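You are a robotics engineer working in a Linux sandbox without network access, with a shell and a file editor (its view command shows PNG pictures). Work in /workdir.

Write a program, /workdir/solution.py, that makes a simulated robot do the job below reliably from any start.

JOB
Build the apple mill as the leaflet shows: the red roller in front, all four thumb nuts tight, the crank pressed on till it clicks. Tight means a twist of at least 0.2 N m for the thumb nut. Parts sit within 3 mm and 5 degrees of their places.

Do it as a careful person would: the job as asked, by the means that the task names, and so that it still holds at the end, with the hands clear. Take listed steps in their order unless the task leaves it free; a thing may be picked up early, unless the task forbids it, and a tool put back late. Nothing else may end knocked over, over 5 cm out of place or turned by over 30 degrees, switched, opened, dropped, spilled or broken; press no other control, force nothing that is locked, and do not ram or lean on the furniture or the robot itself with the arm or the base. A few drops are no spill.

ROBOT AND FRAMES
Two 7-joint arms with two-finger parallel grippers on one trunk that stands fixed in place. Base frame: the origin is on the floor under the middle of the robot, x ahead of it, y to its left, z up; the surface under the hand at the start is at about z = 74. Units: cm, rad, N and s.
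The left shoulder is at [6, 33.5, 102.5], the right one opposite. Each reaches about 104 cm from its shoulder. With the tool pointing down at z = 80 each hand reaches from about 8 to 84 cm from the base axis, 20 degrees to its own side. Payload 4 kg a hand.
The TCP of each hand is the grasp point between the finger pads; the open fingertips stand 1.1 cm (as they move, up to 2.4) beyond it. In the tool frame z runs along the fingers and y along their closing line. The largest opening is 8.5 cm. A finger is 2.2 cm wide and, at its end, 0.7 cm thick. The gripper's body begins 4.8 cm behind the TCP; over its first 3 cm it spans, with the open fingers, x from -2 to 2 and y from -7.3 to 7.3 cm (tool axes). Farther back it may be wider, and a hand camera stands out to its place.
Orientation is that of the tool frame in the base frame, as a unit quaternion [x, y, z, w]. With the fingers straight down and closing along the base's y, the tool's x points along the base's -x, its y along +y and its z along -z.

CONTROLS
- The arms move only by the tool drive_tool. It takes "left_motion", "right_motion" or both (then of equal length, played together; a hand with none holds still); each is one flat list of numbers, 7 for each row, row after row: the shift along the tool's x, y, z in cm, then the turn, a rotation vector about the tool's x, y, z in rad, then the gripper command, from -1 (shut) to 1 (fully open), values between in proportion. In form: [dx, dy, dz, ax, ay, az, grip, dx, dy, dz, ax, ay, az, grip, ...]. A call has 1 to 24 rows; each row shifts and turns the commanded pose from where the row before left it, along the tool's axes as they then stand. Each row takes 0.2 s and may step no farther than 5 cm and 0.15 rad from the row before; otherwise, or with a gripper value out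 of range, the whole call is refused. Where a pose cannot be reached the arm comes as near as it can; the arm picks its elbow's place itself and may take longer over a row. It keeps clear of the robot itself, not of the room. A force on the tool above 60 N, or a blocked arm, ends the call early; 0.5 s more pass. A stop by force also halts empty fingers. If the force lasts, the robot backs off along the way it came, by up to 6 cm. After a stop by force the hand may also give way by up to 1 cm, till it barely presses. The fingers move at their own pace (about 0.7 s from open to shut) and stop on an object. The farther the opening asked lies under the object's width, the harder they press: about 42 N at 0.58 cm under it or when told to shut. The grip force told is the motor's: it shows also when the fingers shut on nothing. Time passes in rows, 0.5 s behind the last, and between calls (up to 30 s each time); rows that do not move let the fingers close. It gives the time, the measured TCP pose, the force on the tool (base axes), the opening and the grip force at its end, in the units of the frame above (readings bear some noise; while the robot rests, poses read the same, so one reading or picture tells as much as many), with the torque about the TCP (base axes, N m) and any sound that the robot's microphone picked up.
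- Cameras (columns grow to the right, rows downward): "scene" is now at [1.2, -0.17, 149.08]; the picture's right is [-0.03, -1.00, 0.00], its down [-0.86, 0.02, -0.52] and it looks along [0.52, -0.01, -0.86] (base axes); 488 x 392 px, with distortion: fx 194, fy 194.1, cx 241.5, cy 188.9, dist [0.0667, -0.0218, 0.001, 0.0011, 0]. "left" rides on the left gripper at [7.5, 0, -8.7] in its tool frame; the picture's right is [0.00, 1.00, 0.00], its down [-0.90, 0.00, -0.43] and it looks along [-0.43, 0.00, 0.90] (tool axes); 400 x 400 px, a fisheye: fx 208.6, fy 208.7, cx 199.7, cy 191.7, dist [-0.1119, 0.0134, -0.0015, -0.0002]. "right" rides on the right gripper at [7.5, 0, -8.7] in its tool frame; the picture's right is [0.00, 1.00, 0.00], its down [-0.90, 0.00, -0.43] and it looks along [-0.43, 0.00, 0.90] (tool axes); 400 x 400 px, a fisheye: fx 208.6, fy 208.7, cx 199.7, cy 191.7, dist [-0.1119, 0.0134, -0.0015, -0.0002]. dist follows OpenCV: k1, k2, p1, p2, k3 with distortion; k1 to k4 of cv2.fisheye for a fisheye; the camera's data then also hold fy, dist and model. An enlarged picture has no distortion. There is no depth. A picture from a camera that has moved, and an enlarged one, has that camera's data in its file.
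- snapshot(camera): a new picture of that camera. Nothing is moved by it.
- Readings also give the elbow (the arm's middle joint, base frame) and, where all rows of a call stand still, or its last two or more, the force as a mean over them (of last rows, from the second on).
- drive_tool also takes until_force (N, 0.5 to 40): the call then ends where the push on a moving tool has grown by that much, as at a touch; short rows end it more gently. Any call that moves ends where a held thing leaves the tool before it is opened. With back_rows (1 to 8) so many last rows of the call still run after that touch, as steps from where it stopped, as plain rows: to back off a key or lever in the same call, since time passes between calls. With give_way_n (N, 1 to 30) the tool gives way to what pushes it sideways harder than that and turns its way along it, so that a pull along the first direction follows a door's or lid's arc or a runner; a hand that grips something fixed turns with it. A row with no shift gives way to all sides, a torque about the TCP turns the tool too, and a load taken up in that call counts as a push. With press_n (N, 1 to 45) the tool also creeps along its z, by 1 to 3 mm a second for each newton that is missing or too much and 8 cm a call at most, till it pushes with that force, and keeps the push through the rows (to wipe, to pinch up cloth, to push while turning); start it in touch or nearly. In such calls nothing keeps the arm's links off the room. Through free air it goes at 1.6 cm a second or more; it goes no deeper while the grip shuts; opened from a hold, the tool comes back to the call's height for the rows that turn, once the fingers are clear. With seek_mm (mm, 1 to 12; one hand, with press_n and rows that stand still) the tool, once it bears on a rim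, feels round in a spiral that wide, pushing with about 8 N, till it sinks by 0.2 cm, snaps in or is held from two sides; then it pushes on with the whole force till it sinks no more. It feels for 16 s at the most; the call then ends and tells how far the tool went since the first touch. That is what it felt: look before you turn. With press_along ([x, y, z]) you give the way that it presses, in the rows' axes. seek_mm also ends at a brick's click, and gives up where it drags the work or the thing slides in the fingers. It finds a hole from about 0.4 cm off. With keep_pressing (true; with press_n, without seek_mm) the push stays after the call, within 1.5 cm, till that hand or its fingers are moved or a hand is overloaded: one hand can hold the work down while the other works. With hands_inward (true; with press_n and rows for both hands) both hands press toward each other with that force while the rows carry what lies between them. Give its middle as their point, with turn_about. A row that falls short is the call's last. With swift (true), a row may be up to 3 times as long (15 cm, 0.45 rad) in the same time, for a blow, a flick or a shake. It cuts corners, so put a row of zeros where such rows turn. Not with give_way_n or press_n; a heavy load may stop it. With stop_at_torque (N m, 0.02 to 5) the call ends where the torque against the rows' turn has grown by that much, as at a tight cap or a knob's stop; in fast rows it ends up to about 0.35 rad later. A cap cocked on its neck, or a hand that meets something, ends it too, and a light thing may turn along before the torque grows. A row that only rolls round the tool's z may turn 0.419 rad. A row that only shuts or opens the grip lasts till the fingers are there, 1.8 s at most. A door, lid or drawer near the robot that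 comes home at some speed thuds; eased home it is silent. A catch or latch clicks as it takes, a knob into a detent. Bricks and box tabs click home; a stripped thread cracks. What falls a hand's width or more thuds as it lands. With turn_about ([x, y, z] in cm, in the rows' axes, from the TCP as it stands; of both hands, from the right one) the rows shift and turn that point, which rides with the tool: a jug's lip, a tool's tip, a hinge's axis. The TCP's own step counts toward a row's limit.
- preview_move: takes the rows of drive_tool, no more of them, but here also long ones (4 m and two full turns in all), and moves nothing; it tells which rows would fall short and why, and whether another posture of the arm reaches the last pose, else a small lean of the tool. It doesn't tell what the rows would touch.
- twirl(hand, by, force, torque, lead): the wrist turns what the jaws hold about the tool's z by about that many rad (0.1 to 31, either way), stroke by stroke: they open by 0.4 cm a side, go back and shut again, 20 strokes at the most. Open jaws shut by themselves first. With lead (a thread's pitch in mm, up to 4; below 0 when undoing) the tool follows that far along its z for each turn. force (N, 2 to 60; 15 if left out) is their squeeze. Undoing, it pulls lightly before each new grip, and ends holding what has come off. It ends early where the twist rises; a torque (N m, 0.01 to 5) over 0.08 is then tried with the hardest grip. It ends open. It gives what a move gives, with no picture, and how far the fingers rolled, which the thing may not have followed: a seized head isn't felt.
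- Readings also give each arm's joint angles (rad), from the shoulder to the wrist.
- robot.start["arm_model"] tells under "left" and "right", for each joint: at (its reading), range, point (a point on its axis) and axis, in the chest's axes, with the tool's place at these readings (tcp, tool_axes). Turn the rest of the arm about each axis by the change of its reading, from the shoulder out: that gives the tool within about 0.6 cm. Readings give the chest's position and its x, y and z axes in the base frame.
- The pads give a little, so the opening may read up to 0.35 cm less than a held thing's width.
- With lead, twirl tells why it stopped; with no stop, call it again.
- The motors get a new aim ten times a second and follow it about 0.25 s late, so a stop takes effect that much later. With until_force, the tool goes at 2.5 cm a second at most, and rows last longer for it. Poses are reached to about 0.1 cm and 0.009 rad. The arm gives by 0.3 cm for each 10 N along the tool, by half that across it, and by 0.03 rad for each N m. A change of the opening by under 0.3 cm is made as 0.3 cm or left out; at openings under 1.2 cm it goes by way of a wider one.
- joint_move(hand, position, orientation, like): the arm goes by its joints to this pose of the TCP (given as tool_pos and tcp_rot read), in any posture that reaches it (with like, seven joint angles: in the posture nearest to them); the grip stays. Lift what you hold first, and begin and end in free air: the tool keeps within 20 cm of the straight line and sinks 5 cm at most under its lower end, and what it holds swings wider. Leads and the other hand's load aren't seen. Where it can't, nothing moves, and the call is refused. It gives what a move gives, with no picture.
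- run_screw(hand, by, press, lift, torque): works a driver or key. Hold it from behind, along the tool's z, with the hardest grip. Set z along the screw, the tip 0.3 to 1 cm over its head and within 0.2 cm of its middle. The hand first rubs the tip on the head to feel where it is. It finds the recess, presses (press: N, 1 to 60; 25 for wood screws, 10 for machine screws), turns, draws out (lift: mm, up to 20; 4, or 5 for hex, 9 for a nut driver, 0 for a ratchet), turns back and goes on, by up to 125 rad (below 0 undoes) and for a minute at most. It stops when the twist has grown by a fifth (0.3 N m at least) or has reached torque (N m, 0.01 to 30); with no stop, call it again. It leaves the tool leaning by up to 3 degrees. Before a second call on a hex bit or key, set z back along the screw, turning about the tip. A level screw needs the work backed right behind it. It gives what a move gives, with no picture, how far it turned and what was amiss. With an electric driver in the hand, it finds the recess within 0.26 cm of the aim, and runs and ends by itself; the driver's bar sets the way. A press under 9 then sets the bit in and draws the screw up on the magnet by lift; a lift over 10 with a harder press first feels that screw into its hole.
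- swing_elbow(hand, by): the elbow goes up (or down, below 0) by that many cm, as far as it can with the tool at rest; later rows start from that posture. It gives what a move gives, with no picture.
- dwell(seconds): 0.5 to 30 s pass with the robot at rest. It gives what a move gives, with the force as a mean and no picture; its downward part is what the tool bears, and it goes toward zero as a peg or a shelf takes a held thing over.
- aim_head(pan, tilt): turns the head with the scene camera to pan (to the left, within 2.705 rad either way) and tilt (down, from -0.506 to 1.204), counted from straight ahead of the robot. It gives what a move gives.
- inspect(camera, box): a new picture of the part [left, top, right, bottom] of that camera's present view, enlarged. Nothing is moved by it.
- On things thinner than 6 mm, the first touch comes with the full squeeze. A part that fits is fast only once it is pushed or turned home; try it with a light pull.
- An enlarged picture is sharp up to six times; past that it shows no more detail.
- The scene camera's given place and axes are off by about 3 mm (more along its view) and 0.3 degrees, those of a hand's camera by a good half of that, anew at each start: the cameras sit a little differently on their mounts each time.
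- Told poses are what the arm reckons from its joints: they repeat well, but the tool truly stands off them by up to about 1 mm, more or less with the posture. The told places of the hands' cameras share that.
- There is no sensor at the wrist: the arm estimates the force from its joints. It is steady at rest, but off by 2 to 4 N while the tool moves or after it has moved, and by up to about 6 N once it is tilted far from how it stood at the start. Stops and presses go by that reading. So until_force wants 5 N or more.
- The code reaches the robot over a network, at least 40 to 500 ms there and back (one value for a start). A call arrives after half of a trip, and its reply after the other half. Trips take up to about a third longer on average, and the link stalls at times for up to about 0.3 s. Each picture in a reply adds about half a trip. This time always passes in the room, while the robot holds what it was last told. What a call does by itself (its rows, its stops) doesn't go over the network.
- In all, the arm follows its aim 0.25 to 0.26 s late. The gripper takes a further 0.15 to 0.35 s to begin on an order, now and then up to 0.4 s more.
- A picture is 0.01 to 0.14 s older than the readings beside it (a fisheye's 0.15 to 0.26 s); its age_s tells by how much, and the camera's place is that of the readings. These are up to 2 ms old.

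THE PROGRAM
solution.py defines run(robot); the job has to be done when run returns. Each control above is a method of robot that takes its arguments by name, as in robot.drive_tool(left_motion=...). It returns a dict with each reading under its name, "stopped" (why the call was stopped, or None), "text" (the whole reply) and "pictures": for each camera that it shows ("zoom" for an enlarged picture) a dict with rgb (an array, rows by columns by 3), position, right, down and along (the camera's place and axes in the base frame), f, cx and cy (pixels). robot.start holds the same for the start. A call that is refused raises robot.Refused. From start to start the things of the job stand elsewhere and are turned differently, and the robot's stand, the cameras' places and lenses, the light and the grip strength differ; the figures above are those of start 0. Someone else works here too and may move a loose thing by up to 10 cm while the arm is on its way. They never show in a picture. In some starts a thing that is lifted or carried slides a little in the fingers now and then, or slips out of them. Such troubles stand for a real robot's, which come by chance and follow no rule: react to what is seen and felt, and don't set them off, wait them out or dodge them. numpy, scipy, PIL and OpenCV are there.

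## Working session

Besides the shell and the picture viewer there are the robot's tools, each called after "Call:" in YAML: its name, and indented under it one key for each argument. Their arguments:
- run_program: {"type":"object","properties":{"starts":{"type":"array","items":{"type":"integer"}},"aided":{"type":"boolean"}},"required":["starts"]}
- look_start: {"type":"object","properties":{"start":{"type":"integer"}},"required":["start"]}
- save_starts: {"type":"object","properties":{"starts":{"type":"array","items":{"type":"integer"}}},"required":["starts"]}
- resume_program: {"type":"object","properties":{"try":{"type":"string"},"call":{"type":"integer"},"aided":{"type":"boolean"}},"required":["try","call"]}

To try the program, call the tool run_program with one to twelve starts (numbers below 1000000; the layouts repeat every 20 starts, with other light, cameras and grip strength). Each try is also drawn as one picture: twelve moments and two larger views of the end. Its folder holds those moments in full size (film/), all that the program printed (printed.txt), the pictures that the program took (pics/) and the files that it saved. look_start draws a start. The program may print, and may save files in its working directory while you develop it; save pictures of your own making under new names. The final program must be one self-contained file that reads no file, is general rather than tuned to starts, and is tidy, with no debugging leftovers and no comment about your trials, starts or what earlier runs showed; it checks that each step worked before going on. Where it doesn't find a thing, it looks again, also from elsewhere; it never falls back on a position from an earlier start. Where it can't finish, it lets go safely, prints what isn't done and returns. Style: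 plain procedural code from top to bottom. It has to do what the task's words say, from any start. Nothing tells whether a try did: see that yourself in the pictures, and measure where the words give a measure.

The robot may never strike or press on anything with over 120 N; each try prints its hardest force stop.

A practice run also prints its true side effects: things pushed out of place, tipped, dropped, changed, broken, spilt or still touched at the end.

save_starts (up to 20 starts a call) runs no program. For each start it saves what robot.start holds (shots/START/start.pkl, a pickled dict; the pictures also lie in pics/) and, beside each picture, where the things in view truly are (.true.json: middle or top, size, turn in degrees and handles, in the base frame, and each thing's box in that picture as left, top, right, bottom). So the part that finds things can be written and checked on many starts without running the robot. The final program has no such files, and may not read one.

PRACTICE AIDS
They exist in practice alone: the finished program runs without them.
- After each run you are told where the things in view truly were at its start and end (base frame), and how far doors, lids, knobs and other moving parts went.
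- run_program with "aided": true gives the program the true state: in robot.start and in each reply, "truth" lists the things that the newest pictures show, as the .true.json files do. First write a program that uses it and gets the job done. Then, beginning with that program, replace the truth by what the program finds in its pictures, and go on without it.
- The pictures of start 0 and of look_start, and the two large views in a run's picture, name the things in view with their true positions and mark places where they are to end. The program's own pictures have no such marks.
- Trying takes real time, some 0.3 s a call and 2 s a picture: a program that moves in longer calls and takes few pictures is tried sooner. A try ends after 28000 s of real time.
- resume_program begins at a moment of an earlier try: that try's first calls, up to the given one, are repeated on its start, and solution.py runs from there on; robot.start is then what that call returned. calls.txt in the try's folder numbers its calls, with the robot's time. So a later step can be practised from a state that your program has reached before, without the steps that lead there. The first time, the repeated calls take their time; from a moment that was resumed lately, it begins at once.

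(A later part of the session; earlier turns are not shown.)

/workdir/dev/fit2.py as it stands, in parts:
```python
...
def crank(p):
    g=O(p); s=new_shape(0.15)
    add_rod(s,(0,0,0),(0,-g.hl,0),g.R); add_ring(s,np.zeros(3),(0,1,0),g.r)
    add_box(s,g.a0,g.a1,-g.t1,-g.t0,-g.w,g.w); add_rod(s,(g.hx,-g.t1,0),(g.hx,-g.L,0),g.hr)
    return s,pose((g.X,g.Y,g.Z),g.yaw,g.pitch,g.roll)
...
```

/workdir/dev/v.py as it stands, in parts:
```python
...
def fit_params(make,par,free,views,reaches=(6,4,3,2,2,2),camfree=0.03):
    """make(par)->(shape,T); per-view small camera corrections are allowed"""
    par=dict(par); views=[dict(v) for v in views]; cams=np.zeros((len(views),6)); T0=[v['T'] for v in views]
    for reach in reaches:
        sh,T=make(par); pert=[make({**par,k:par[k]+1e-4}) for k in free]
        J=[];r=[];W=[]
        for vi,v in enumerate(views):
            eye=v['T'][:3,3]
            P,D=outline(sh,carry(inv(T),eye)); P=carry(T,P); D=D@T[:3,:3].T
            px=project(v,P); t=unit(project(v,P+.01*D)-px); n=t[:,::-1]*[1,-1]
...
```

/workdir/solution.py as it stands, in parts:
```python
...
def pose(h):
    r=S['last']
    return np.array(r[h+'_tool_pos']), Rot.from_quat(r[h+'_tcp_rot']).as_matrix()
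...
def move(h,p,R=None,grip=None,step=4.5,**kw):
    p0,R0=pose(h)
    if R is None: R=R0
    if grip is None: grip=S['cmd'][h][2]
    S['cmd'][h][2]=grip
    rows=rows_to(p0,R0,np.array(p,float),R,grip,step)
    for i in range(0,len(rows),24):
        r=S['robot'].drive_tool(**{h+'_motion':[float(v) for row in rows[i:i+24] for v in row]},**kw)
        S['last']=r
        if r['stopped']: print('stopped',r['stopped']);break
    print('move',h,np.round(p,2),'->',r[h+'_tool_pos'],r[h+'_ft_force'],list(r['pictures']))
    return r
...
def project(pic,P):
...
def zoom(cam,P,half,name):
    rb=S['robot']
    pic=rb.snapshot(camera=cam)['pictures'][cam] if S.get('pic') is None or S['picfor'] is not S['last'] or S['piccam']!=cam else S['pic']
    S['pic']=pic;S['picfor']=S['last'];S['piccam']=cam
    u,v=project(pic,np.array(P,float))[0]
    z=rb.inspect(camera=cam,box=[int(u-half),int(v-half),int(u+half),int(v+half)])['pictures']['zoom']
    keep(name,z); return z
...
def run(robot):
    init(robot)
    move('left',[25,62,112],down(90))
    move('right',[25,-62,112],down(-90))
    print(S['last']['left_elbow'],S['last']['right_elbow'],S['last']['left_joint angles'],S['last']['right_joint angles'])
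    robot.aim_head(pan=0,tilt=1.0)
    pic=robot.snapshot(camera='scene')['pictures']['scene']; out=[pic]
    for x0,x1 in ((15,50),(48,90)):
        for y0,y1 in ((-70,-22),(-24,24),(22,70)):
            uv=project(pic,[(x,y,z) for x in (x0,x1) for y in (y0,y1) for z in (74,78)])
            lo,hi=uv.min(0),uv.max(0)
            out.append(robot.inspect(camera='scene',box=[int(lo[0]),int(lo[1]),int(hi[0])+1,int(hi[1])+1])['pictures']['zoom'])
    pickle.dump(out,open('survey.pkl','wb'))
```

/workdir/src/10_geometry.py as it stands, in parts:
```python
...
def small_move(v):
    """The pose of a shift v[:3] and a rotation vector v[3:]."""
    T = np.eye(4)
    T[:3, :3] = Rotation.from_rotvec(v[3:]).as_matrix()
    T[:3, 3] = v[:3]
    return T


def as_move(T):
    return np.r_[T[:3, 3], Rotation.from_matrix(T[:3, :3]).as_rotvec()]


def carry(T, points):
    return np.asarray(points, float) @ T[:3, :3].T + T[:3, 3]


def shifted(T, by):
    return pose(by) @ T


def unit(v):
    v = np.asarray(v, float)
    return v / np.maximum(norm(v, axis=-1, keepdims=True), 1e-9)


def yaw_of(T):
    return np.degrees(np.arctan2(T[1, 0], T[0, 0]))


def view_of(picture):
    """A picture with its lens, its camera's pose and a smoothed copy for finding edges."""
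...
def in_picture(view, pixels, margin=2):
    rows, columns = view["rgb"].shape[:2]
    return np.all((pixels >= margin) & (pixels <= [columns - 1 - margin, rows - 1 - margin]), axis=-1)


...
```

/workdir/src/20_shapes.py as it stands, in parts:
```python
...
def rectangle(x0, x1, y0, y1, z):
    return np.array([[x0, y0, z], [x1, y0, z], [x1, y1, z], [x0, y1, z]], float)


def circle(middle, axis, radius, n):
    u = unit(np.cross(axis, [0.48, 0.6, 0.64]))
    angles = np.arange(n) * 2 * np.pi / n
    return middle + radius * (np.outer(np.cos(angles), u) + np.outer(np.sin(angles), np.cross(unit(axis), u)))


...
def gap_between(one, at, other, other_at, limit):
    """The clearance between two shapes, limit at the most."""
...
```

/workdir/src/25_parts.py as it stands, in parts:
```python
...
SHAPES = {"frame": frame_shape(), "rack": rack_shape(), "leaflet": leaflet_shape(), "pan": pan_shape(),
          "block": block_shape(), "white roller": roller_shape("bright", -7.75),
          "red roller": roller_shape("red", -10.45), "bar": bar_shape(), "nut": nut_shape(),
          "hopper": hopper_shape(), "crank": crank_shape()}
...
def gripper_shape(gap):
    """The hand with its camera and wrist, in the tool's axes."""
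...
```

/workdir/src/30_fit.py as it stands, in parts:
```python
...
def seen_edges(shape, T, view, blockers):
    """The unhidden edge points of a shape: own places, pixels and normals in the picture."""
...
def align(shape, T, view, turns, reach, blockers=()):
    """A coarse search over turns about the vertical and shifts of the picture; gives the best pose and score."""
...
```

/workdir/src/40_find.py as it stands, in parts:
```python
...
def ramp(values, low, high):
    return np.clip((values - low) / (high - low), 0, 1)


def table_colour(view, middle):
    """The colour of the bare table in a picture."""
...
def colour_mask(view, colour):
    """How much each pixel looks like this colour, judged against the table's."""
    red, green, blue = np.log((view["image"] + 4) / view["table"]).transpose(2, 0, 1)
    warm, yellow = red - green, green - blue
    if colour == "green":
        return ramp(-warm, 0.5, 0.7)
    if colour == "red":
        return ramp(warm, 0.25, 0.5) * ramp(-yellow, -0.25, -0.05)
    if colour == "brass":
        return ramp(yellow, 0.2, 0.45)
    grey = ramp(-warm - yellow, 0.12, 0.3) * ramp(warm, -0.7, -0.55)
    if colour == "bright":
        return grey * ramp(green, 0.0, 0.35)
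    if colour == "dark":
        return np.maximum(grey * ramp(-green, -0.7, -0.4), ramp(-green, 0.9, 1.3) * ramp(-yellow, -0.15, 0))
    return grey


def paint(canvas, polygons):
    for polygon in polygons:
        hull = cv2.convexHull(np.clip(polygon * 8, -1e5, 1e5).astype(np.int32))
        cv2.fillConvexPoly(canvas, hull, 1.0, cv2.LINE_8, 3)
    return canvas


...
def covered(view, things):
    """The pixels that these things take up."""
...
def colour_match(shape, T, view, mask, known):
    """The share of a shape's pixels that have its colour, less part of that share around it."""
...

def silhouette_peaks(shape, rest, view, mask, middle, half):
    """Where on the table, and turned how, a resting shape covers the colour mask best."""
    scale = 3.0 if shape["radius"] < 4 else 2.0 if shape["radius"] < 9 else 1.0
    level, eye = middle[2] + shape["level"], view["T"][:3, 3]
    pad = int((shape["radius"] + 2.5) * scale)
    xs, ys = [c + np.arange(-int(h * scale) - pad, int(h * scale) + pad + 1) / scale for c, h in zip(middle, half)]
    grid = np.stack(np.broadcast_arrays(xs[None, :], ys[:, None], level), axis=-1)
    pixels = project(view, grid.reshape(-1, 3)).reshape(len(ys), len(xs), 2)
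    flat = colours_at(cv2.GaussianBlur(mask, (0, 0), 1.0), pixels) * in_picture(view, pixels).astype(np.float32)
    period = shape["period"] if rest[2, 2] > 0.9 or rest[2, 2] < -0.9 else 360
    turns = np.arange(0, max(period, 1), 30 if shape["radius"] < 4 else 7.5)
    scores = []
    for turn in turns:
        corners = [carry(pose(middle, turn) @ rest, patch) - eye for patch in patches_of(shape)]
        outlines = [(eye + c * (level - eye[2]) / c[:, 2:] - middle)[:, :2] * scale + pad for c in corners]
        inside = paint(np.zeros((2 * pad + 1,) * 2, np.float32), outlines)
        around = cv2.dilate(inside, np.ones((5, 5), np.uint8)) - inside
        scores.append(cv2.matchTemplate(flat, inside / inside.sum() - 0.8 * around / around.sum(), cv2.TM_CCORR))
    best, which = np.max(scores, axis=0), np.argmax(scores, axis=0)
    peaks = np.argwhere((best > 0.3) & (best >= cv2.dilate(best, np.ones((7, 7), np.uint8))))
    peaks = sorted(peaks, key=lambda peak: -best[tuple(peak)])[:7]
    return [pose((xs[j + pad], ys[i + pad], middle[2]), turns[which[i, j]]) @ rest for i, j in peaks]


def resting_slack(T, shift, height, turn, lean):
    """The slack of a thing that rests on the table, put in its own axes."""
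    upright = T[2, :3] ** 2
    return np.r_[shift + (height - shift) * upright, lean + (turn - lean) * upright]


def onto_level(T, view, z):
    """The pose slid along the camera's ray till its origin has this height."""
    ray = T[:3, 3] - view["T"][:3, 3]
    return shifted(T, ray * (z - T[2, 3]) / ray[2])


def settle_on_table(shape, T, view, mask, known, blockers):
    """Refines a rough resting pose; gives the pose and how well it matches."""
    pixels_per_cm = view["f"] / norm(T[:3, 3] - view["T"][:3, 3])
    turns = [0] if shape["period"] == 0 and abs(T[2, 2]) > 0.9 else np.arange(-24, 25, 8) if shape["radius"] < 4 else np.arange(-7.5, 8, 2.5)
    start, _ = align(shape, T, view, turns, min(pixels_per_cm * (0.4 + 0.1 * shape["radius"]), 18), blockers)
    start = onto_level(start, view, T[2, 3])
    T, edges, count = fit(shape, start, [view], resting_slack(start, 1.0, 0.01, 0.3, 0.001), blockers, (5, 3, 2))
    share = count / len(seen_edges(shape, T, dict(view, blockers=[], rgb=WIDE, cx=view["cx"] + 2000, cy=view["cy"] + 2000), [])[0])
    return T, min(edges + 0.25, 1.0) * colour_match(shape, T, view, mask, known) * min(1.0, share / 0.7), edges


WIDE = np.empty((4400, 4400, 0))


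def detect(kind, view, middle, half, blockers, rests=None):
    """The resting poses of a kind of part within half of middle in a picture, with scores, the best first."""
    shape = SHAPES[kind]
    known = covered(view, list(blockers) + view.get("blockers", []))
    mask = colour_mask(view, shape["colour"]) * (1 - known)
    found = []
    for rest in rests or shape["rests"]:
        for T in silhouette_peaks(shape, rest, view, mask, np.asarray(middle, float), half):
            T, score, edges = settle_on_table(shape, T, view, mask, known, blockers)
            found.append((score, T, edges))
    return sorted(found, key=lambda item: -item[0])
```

```bash
cd /workdir; cat > src/00_head.py <<'EOF'
"""Builds the apple mill: pan, bearing blocks, rollers, clamp bars, thumb nuts, hopper, crank.

Parts are found by matching their shapes to the pictures. Each is picked up, compared with its
place in one hand-camera picture, put in by feel and checked. Lengths are in cm."""
from functools import lru_cache

import cv2
import numpy as np
from numpy.linalg import inv, norm
from scipy.optimize import least_squares
from scipy.spatial import ConvexHull
from scipy.spatial.transform import Rotation
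EOF
cat > src/50_move.py <<'EOF'
# ---------------------------------------------------------------- moving the arms

SIDE = {"left": 1, "right": -1}
OPEN = 8.5
DOWN = np.diag([-1.0, 1.0, -1.0, 1.0])
state = {}


def begin(robot):
    state.clear()
    state.update(robot=robot, reply=robot.start, fixed=[], loose=[], built=[], mill=None, table=74.0)
    for hand in SIDE:
        lens = view_of(robot.start["pictures"][hand])
        arm = robot.start["arm_model"][hand]
        state[hand] = dict(aim=tool(hand), gap=OPEN, held=None, mill=None, lens=lens, correction=pose(),
                           mount=inv(tool(hand)) @ lens["T"], sense=-np.sign(np.dot(arm["axis"][6], arm["tool_axes"][2])),
                           shoulder=np.add(robot.start["chest position"], arm["point"][1]))


def command(name, **arguments):
    reply = getattr(state["robot"], name)(**arguments)
    if "t" in reply:
        state["reply"] = reply
    return reply


def tool(hand):
    T = pose(state["reply"][hand + "_tool_pos"])
    T[:3, :3] = Rotation.from_quat(state["reply"][hand + "_tcp_rot"]).as_matrix()
    return T


def opening(hand):
    return state["reply"][hand + "_finger_gap"]


def force(hand):
    return np.array(state["reply"][hand + "_ft_force"])


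def apart(a, b):
    """The distance and the angle between two poses."""
    move = as_move(inv(a) @ b)
    return norm(move[:3]), norm(move[3:])


def leg(start, goal, step=4.5, turn_step=0.14, turns=0):
    """Poses along a straight line: the tool's z swings the short way while it twists, with extra full turns."""
    axis = np.cross(start[:3, 2], goal[:3, 2])
    swing = unit(axis) * np.arctan2(norm(axis), start[:3, 2] @ goal[:3, 2])
    left_over = start[:3, :3].T @ Rotation.from_rotvec(-swing).as_matrix() @ goal[:3, :3]
    twist = np.arctan2(left_over[1, 0], left_over[0, 0]) + 2 * np.pi * turns
    n = int(max(norm(goal[:3, 3] - start[:3, 3]) / step, np.hypot(norm(swing), twist) / turn_step)) + 1
    poses = []
    for s in np.arange(1, n + 1) / n:
        T = pose(start[:3, 3] + s * (goal[:3, 3] - start[:3, 3]))
        T[:3, :3] = Rotation.from_rotvec(s * swing).as_matrix() @ start[:3, :3] @ Rotation.from_rotvec(s * twist * UP).as_matrix()
        poses.append(T)
    return poses


def play(hand, poses, **options):
    """Drives through the poses; gives the last reply."""
    arm = state[hand]
    for first in range(0, len(poses), 24):
        rows = []
        for T in poses[first:first + 24]:
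            rows += [float(v) for v in as_move(inv(arm["aim"]) @ T)] + [float(np.clip(2 * arm["gap"] / OPEN - 1, -1, 1))]
            arm["aim"] = T
        reply = command("drive_tool", **{hand + "_motion": rows}, **options)
        distance, angle = apart(arm["aim"], tool(hand))
        if reply["stopped"] or "press_n" in options or distance > 0.6 or angle > 0.05:
            arm["aim"] = tool(hand)
            break
    return reply


def go(hand, goal, step=4.5, **options):
    return play(hand, leg(state[hand]["aim"], goal, step) + [goal], **options)


def settle(hand, goal, within=0.07):
    """Goes to a pose nearby and corrects by the readings."""
    for _ in range(4):
        go(hand, goal, 2.0)
        distance, angle = apart(goal, tool(hand))
        if distance < within and angle < 0.007:
            break
        state[hand]["aim"] = tool(hand)


def set_fingers(hand, gap):
    state[hand]["gap"] = gap
    play(hand, [state[hand]["aim"]])


def posture(hand, T):
    """With the elbow up: how far the wrist is from the shoulder, its bend, and the turn of the last joint."""
    reach = T[:3, 3] - 31.0 * T[:3, 2] - state[hand]["shoulder"]
    distance, line = norm(reach), unit(reach)
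    along = np.clip((42.1 ** 2 - 31.4 ** 2 + distance ** 2) / (2 * distance), -42, 42)
    upward = np.array([0, 0.3 * SIDE[hand], 1])
    elbow = along * line + np.sqrt(42.1 ** 2 - along ** 2) * unit(upward - line * (upward @ line))
    forearm = unit(reach - elbow) @ T[:3, :3]
    return distance, np.arccos(forearm[2]), np.arctan2(forearm[1], forearm[0])


def strain(hand, T):
    """0 for an easy pose, 1 or more for one that is out of reach."""
    distance, bend, turn = posture(hand, T)
    return max((28.0 - distance) / 3.0, (distance - 66.0) / 6.0, (bend - 1.7) / 0.3, (0.5 - bend) / 0.3,
               0.7 * (abs(turn) - 2.6) / 0.55, 0.0)


def obstacles(without=None):
    things = state["fixed"] + state["built"] + state["loose"]
    return [(SHAPES[thing["kind"]], thing["T"]) for thing in things if thing is not without]


def clearance(shape, T, things, limit):
    least = min(limit, carry(T, shape["corners"])[:, 2].min() - state["table"] + 0.25)
    for other, at in things:
        least = gap_between(shape, T, other, at, least)
    return least


def hand_clearance(T, gap, things, limit=1.5):
    return clearance(gripper_shape(round(gap, 1)), T, things, limit)


def room_at(hand, T, things, limit):
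    """The clearance of the hand and of what it holds."""
    held = state[hand]["held"]
    least = hand_clearance(T, max(opening(hand), state[hand]["gap"]), things, limit)
    return clearance(SHAPES[held["kind"]], T @ held["T"], things, least) if held else least


def route(hand, goal):
    """The lowest clear way to a pose, turning the way that the wrist can go; None if there is none."""
    start, things = state[hand]["aim"], obstacles()
    wanted = min(2.0, room_at(hand, start, things, 2.0), room_at(hand, goal, things, 2.0)) - 0.3
    lowest = max(start[2, 3], goal[2, 3])
    for height in [None] + list(lowest + np.arange(0, 36, 3.0)):
        a, b = [T if height is None else shifted(T, (height - T[2, 3]) * UP) for T in (start, goal)]
        ways = [leg(start, a) + leg(a, b, turns=turns) + leg(b, goal) for turns in (0, 1, -1)]
        now = state[hand]["sense"] * state["reply"][hand + "_joint angles"][6]
        ends = [np.unwrap([now] + [posture(hand, T)[2] for T in way])[-1] for way in ways]
        way = ways[int(np.argmin(np.abs(ends) + [0, 0.3, 0.3]))]
        fine = [T for p, q in zip([start] + way, way) for T in leg(p, q, 2.3)]
        if all(24.8 < posture(hand, T)[0] < 72.5 for T in way[1:]) and all(room_at(hand, T, things, 2.0) > wanted for T in fine):
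            return way
    return None


def travel(hand, goal):
    """Takes the hand to a pose through free air; tells whether it got there."""
    for _ in range(3):
        way = route(hand, goal)
        if way is None:
            return False
        reply = play(hand, way + [goal])
        distance, angle = apart(goal, tool(hand))
        if distance < 0.6 and angle < 0.05:
            return True
        if reply["stopped"]:
            return False
        command("swing_elbow", hand=hand, by=30.0)
        state[hand]["aim"] = tool(hand)
    return False


def park(hand):
    goal = pose((25, 62 * SIDE[hand], 112), 140 * SIDE[hand]) @ DOWN
    if apart(goal, tool(hand))[0] > 2:
        travel(hand, goal)
EOF
cat > src/60_look.py <<'EOF'
# ---------------------------------------------------------------- looking

WANTED = {"pan": 1, "hopper": 1, "red roller": 1, "white roller": 1, "crank": 1, "bar": 2, "block": 4, "nut": 4}


def mill(hand=None):
    """The frame's pose, as this hand reckons it."""
    known = state[hand]["mill"] if hand else None
    return state["mill"] if known is None else known


def box_round(view, points):
    """A box of the picture's shape that takes in the points as far as the picture goes."""
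    pixels = project(view, points)
    size = np.array(view["rgb"].shape[1::-1], float)
    low, high = np.clip(pixels.min(axis=0), 0, size), np.clip(pixels.max(axis=0), 0, size)
    half = size / 2 * np.clip(((high - low) / size).max(), 1 / 6, 0.66)
    middle = np.clip((low + high) / 2, half, size - half)
    return [int(v) for v in np.r_[middle - half, middle + half]]


def cube(middle, half):
    return middle + np.asarray(half) * (np.indices((2, 2, 2)).reshape(3, -1).T * 2 - 1)


def hand_view(hand, points):
    """An enlarged picture of these points from the hand's camera, with the tool's pose at that time."""
    arm = state[hand]
    box = box_round(dict(arm["lens"], T=tool(hand) @ arm["mount"]), points)
    view = view_of(command("inspect", camera=hand, box=box)["pictures"]["zoom"])
    view["tool"] = view["T"] @ inv(arm["mount"])
    view["T"] = view["T"] @ arm["correction"]
    view["blockers"] = [(gripper_shape(round(max(opening(hand), 0.0), 1))["sight"], view["tool"])]
    return view


def looking_at(hand, point, distance, yaw, lean=0.0):
    """The tool pose that puts a point in the middle of the hand camera's picture."""
    T = pose(yaw=yaw, pitch=-lean) @ DOWN
    return shifted(T, point - carry(T @ state[hand]["mount"], distance * UP))


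def scene_view(points):
    box = box_round(state["scene"], points)
    view = view_of(command("inspect", camera="scene", box=box)["pictures"]["zoom"])
    view["T"] = shifted(view["T"], state["scene shift"])
    return view


def best_of(found):
    return max(found, key=lambda item: item[0], default=(0.0, None))


def find_frame():
    """The frame's pose from the head camera, or None."""
    shape = SHAPES["frame"]
    for pan, tilt in ((0.0, 1.0), (0.25, 0.85), (-0.25, 0.85)):
        command("aim_head", pan=pan, tilt=tilt)
        wide = state["scene"] = view_of(command("snapshot", camera="scene")["pictures"]["scene"])
        state["scene shift"] = np.zeros(3)
        middle = np.array([50.0, 0.0, state["table"]])
        wide["table"] = table_colour(wide, middle)
        for rough in silhouette_peaks(shape, pose(), wide, colour_mask(wide, "green"), middle, (25, 35), 0.1)[:3]:
            view = scene_view(cube(rough[:3, 3] + 6 * UP, (16, 16, 7)))
            T, _ = align(shape, rough, view, np.arange(0, 360, 4) - yaw_of(rough), 36)
            T = onto_level(T, view, state["table"])
            T, edges, _ = fit(shape, T, [view], (2, 2, 0.3, 1e-3, 1e-3, 0.1))
            if edges > 0.55:
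                return T
    return None


def find_leaflet():
    """The leaflet stands behind the work; it is only wanted as something to keep clear of."""
    shape, wide = SHAPES["leaflet"], state["scene"]
    known = covered(wide, obstacles())
    mask = colour_mask(wide, "grey")
    found = []
    for x in np.arange(8, 32, 3.0):
        for y in np.arange(-40, 41, 3.0):
            T = mill() @ pose((x, y, 0))
            foot = [project(wide, carry(T, rectangle(*span, 0))) for span in ((0, 9, -21, 21), (-3, 9, -26, 26))]
            inside, whole = [paint(np.zeros_like(mask), [p]) * (1 - known) for p in foot]
            found.append(((mask * inside).sum() / (inside.sum() + 1) - (mask * (whole - inside)).sum() / (whole.sum() - inside.sum() + 1), T))
    rough = best_of(found)[1]
    view = scene_view(carry(rough, cube((9, 0, 12), (14, 27, 14))))
    T, _ = align(shape, rough, view, np.arange(-16, 17, 2), 36, obstacles())
    T = onto_level(T, view, rough[2, 3])
    return fit(shape, T, [view], (2, 2, 0.01, 1e-3, 1e-3, 0.1), obstacles())[0]


def calibrate(hand):
    """Looks at the frame from several sides to learn how the camera sits and where this arm reckons the frame."""
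    arm, shape, sights = state[hand], SHAPES["frame"], []
    others = [(s, T) for s, T in obstacles() if s is not shape]
    for yaw, distance, lean in ((20, 40, 0), (90, 25, -10), (180, 34, -15), (270, 25, -10), (200, 22, -20)):
        middle = carry(mill(), (0, 0, 9))
        if travel(hand, looking_at(hand, middle, distance, SIDE[hand] * yaw, lean)):
            play(hand, [arm["aim"]])
            view = hand_view(hand, carry(mill(), shape["corners"]))
            T, _ = align(shape, mill(), view, (-1, 0, 1), 21, others)
            T, edges, _ = fit(shape, T, [view], (1, 1, 1, 0.03, 0.03, 0.03), others)
            if edges > 0.5:
                sights.append((view["T"], inv(view["T"]) @ T @ pose(9 * UP)))

    def errors(x):
        frame = mill() @ small_move(x[6:]) @ pose(9 * UP)
        misfit = [as_move(inv(frame) @ camera @ small_move(x[:6]) @ seen) / np.repeat([0.03, 0.003], 3) for camera, seen in sights]
        return np.concatenate(misfit + [x / np.array([0.2] * 3 + [0.003] * 3 + [2, 2, 1, 5e-4, 5e-4, 0.05])])

    if len(sights) < 3:
        return False
    x = least_squares(errors, np.zeros(12)).x
    arm["correction"], arm["mill"] = small_move(x[:6]), mill() @ small_move(x[6:])
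    adopt_frame(arm["mill"])
    return True


def adopt_frame(T):
    """Takes a better pose of the frame, and shifts all that was seen together with it."""
    if not state["built"]:
        by = T[:3, 3] - state["mill"][:3, 3]
        state["scene shift"] = state["scene shift"] + by
        for thing in state["fixed"] + state["loose"]:
            thing["T"] = T if thing["kind"] == "frame" else shifted(thing["T"], by)
    state["mill"], state["table"] = T, T[2, 3]


def middle_of(thing):
    corners = SHAPES[thing["kind"]]["corners"]
    return carry(thing["T"], (corners.min(axis=0) + corners.max(axis=0)) / 2)


def missing(kind):
    return WANTED[kind] - sum(thing["kind"] == kind for thing in state["built"] + state["loose"])


def on_table(T):
    x, y, _ = carry(inv(mill()), T[:3, 3])
    return -26 < x < 38 and abs(y) < 60


def note_parts(kind, views):
    """Adds the parts of a kind that these pictures show and that are not yet known."""
    found = [item for view in views for item in detect(kind, view, view["middle"], view["half"], obstacles())]
    for score, T in sorted(found, key=lambda item: -item[0]):
        thing = dict(kind=kind, T=T)
        if score > 0.4 and missing(kind) > 0 and on_table(T) and \
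                all(norm(middle_of(thing) - middle_of(other)) > 2 for other in state["loose"]):
            state["loose"].append(thing)


def find_rack(views):
    """The rack, by the red roller that lies in it, and the rollers in their slots."""
    red = best_of([item for view in views
                   for item in detect("red roller", view, view["middle"], view["half"], obstacles(), [pose(3.1 * UP)])])
    if red[0] < 0.4:
        return
    view = scene_view(cube(red[1][:3, 3], (13, 13, 3)))
    found = []
    for slot in (-3.9, 3.9):
        T = pose(red[1][:3, 3] - 3.1 * UP, yaw_of(red[1])) @ pose((-slot, 0, 0))
        rollers = [(SHAPES["red roller"], red[1]), (SHAPES["white roller"], T @ pose((-slot, 0, 3.1)))]
        T, edges, _ = fit(SHAPES["rack"], T, [view], (0.5, 0.5, 0.01, 1e-3, 1e-3, 0.05), obstacles() + rollers)
        found.append((edges, (T, slot)))
    T, slot = best_of(found)[1]
    state["fixed"].append(dict(kind="rack", T=T))
    state["loose"] += [dict(kind="red roller", T=red[1]), dict(kind="white roller", T=T @ pose((-slot, 0, 3.1)))]


def survey():
    """With both arms aside, looks over the whole table with the head camera."""
    for hand in SIDE:
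        park(hand)
    views = []
    for x in (-11, 19):
        for y in (-40, 0, 40):
            middle = carry(mill(), (x, y, 0))
            view = scene_view(cube(middle + 3 * UP, (19, 25, 3)))
            views.append(dict(view, middle=middle, half=(20, 26), table=table_colour(view, mill()[:3, 3])))
    if not any(thing["kind"] == "rack" for thing in state["fixed"]):
        find_rack(views)
    state["loose"] = [thing for thing in state["loose"] if "roller" in thing["kind"]]
    for kind in WANTED:
        if missing(kind) > 0:
            note_parts(kind, views)
EOF
python3 - <<'EOF'
s=open('/workdir/src/40_find.py').read()
s=s.replace("def silhouette_peaks(shape, rest, view, mask, middle, half):","def silhouette_peaks(shape, rest, view, mask, middle, half, least=0.3):").replace("(best > 0.3)","(best > least)")
s=s.replace("return ramp(-warm, 0.5, 0.7)","return ramp(-warm, 0.33, 0.55)")
old=s[s.index("def settle_on_table"):s.index("def detect")]
new='''def settle_on_table(shape, T, view, mask, known, blockers):
    """Refines a rough resting pose; gives a score for the match, and the pose."""
    pixels_per_cm = view["f"] / norm(T[:3, 3] - view["T"][:3, 3])
    turns = np.arange(-24, 25, 8) if shape["radius"] < 4 else np.arange(-7.5, 8, 2.5)
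    if shape["period"] == 0 and abs(T[2, 2]) > 0.9:
        turns = [0]
    start, _ = align(shape, T, view, turns, min(pixels_per_cm * (0.4 + 0.1 * shape["radius"]), 18), blockers)
    start = onto_level(start, view, T[2, 3])
    T, edges, _ = fit(shape, start, [view], resting_slack(start, 1.0, 0.01, 0.3, 0.001), blockers, (5, 3, 2))
    in_view = in_picture(view, project(view, carry(T, shape["skin"]))).mean()
    return edges * colour_match(shape, T, view, mask, known) * min(1.0, in_view / 0.8), T


'''
s=s.replace(old,new)
s=s.replace('''            T, score, edges = settle_on_table(shape, T, view, mask, known, blockers)
            found.append((score, T, edges))''','''            found.append(settle_on_table(shape, T, view, mask, known, blockers))''')
open('/workdir/src/40_find.py','w').write(s)
EOF
cat > dev/hooks.py <<'EOF'


# ======================= dev hooks (not part of the final program)
import pickle, time
np.set_printoptions(precision=2, suppress=True, linewidth=170)
DEV = dict(n=0, calls=0)
def log(*a):
    print('[%d|%.0f]' % (DEV['calls'], state['reply']['t']), *a, flush=True)
def six(T):
    return np.r_[T[:3, 3], np.degrees(as_move(T)[3:])]
_command = command
def command(name, **k):
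    r = _command(name, **k); DEV['calls'] += 1
    extra = [l for l in r['text'].split('\n') if not any(l.startswith(p) for p in ('t:', 'left_', 'right_', 'chest', 'head pan', 'taken', 'left joints', 'right joints')) and 'times; it has' not in l]
    if r['stopped'] or extra: log('   ', name, r['stopped'], '|', ' / '.join(extra)[:330])
    if name == 'inspect': DEV['n'] += 1
    return r
def overlay(view, items, name):
    im = view['rgb'][..., ::-1].copy()
    im = cv2.resize(im, None, fx=1.5, fy=1.5, interpolation=cv2.INTER_CUBIC)
    for k, (sh, T) in enumerate(items):
        _, px, _ = seen_edges(sh, T, view, [it for it in items if it[1] is not T])
        for u, v in (px + .5) * 1.5 - .5:
            cv2.circle(im, (int(u * 8), int(v * 8)), 6, [(255, 0, 255), (255, 255, 0)][k > 0], -1, cv2.LINE_AA, 3)
    if 'tool' in view: im = im[::-1, ::-1]
    cv2.imwrite('%03d_%s.jpg' % (DEV['calls'], name.replace(' ', '')), im)
def dump(obj, name):
    pickle.dump(obj, open('%03d_%s.pkl' % (DEV['calls'], name), 'wb'))
def slim(view):
    return {k: v for k, v in view.items() if k not in ('image', 'blockers')}
EOF
cat > dev/build.sh <<'EOF'
#!/bin/bash
# build.sh [extra dev files...] : concatenates src into solution.py
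cd /workdir
python3 - "$@" <<'PY'
import glob,sys
parts=[open(f).read().strip('\n') for f in sorted(glob.glob('src/*.py'))]
out='\n\n\n'.join(parts)+'\n'
for f in sys.argv[1:]: out+='\n'+open(f).read()
open('solution.py','w').write(out)
compile(out,'solution.py','exec')
print(len(out.split('\n')),'lines')
PY
EOF
chmod +x dev/build.sh
cat > dev/run_survey.py <<'EOF'
_scene_view = scene_view
VIEWS = []
def scene_view(p):
    v = _scene_view(p); VIEWS.append(slim(v)); return v
_hand_view = hand_view
def hand_view(h, p):
    v = _hand_view(h, p); VIEWS.append(dict(slim(v), hand=h)); return v
def run(robot):
    begin(robot)
    for h in SIDE: park(h)
    state['mill'] = find_frame()
    log('frame', six(state['mill']))
    state['fixed'].append(dict(kind='frame', T=state['mill']))
    L = find_leaflet(); state['fixed'].append(dict(kind='leaflet', T=L))
    log('leaflet', carry(L, (9.55, 0, 0)), round(yaw_of(L) - 90, 1))
    survey()
    for h in SIDE:
        calibrate(h); log(h, six(state[h]['mill']), six(state[h]['correction'])); park(h)
    log({k: missing(k) for k in WANTED if missing(k)})
    pickle.dump(dict(views=VIEWS, scene=slim(state['scene']), loose=state['loose'], fixed=state['fixed'], mill={h: state[h]['mill'] for h in SIDE}, corr={h: state[h]['correction'] for h in SIDE}), open('survey.pkl', 'wb'))
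EOF
dev/build.sh dev/hooks.py dev/run_survey.py
```

```text
1005 lines
```

Call:
run_program:
  starts: [24,28]
  aided: true

```text
start 24: the program ran to its end; ended at 91 s after 45 calls; force stops 0; side effects: none; picture: runs/008_start24/film.png
truly, at the start (base frame, cm): pulp pan middle [37.0, 48.2, 76.5], turned -134.0 degrees; bearing block middle [24.3, 14.6, 75.3], turned -83.0 degrees; bearing block middle [54.9, 14.6, 75.3], turned -20.0 degrees; bearing block middle [55.0, 20.9, 75.3], turned 173.0 degrees; bearing block middle [27.5, 2.9, 75.3], turned -174.0 degrees; drive roller middle [39.1, 19.2, 77.1], turned -180.0 degrees; idle roller middle [46.9, 20.5, 77.1], turned 0.0 degrees; clamp bar middle [46.0, -32.8, 75.0], turned -83.0 degrees; clamp bar middle [65.2, -16.0, 75.0], turned 106.0 degrees; apple hopper middle [49.0, -47.1, 78.8], turned 171.0 degrees; thumb nut middle [39.0, -26.0, 74.8], turned -111.0 degrees; thumb nut middle [22.9, -9.4, 74.8], turned -75.0 degrees; thumb nut middle [30.9, -12.9, 74.8], turned -89.0 degrees; thumb nut middle [26.6, -20.3, 74.8], turned -104.0 degrees; mill crank middle [29.2, -39.7, 75.1], turned 64.0 degrees; mill leaflet middle [68.1, 14.7, 87.3], turned -90.0 degrees
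truly, at the end (base frame, cm): pulp pan middle [37.0, 48.2, 76.5], turned -134.0 degrees; bearing block middle [24.3, 14.6, 75.3], turned -83.0 degrees; bearing block middle [54.9, 14.6, 75.3], turned -20.0 degrees; bearing block middle [55.0, 20.9, 75.3], turned 173.0 degrees; bearing block middle [27.5, 2.9, 75.3], turned -174.0 degrees; drive roller middle [39.1, 19.2, 77.1], turned -180.0 degrees; idle roller middle [46.9, 20.5, 77.1], turned 0.0 degrees; clamp bar middle [46.0, -32.8, 75.0], turned -83.0 degrees; clamp bar middle [65.2, -16.0, 75.0], turned 106.0 degrees; apple hopper middle [49.0, -47.1, 78.8], turned 171.0 degrees; thumb nut middle [39.0, -26.0, 74.8], turned -111.0 degrees; thumb nut middle [22.9, -9.4, 74.8], turned -75.0 degrees; thumb nut middle [30.9, -12.9, 74.8], turned -89.0 degrees; thumb nut middle [26.6, -20.3, 74.8], turned -104.0 degrees; mill crank middle [29.2, -39.7, 75.1], turned 64.0 degrees
[5|11] frame [43.96 -1.46 74.14  0.05  0.    0.15]
[6|11] leaflet [63.96 15.4  74.15] -90.8
[28|53] left [43.97 -2.03 73.91  0.03  0.04  0.07] [-0.18  0.23  0.08  0.    0.09  0.03]
[44|85] right [43.95 -1.94 73.67  0.02  0.08 -0.03] [ 0.1  -0.   -0.11  0.12  0.2  -0.01]
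[45|90] {'block': 2}

start 28: the program ran to its end; ended at 83 s after 45 calls; force stops 0; side effects: none; picture: runs/008_start28/film.png
truly, at the start (base frame, cm): pulp pan middle [54.2, 40.8, 76.5], turned 104.0 degrees; bearing block middle [34.8, -1.9, 75.3], turned 55.0 degrees; bearing block middle [41.3, 7.9, 75.3], turned -50.0 degrees; bearing block middle [43.0, 2.2, 75.3], turned -122.0 degrees; bearing block middle [33.9, 29.1, 75.3], turned -132.0 degrees; drive roller middle [49.1, 14.2, 77.1], turned -180.0 degrees; idle roller middle [56.9, 15.5, 77.1], turned 0.0 degrees; clamp bar middle [39.9, -11.8, 75.0], turned -144.0 degrees; clamp bar middle [68.3, -20.7, 75.0], turned -87.0 degrees; apple hopper middle [59.2, -36.2, 78.8], turned 108.0 degrees; thumb nut middle [34.6, -21.6, 74.8], turned -89.0 degrees; thumb nut middle [38.1, -26.9, 74.8], turned 28.0 degrees; thumb nut middle [49.3, -23.3, 74.8], turned -104.0 degrees; thumb nut middle [43.8, -28.0, 74.8], turned -85.0 degrees; mill crank middle [41.6, -36.5, 75.1], turned -157.0 degrees
truly, at the end (base frame, cm): pulp pan middle [54.2, 40.8, 76.5], turned 104.0 degrees; bearing block middle [34.8, -1.9, 75.3], turned 55.0 degrees; bearing block middle [41.3, 7.9, 75.3], turned -50.0 degrees; bearing block middle [43.0, 2.2, 75.3], turned -122.0 degrees; bearing block middle [33.9, 29.1, 75.3], turned -132.0 degrees; drive roller middle [49.1, 14.2, 77.1], turned -180.0 degrees; idle roller middle [56.9, 15.5, 77.1], turned 0.0 degrees; clamp bar middle [39.9, -11.8, 75.0], turned -144.0 degrees; clamp bar middle [68.3, -20.7, 75.0], turned -87.0 degrees; apple hopper middle [59.2, -36.2, 78.8], turned 108.0 degrees; thumb nut middle [34.6, -21.6, 74.8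], turned -89.0 degrees; thumb nut middle [38.1, -26.9, 74.8], turned 28.0 degrees; thumb nut middle [49.3, -23.3, 74.8], turned -104.0 degrees; thumb nut middle [43.8, -28.0, 74.8], turned -85.0 degrees; mill crank middle [41.6, -36.5, 75.1], turned -157.0 degrees
[5|11] frame [54.32 -6.8  74.4   0.01 -0.03 -0.25]
[6|11] leaflet [75.69  7.28 74.42] -86.2
[28|48] left [54.03 -7.06 73.99 -0.01  0.   -0.02] [-0.1   0.09  0.08  0.01  0.23  0.06]
[44|78] right [54.01 -7.04 73.87 -0.02  0.04 -0.17] [-0.04 -0.02 -0.16  0.14  0.12  0.05]
[45|83] {}
```

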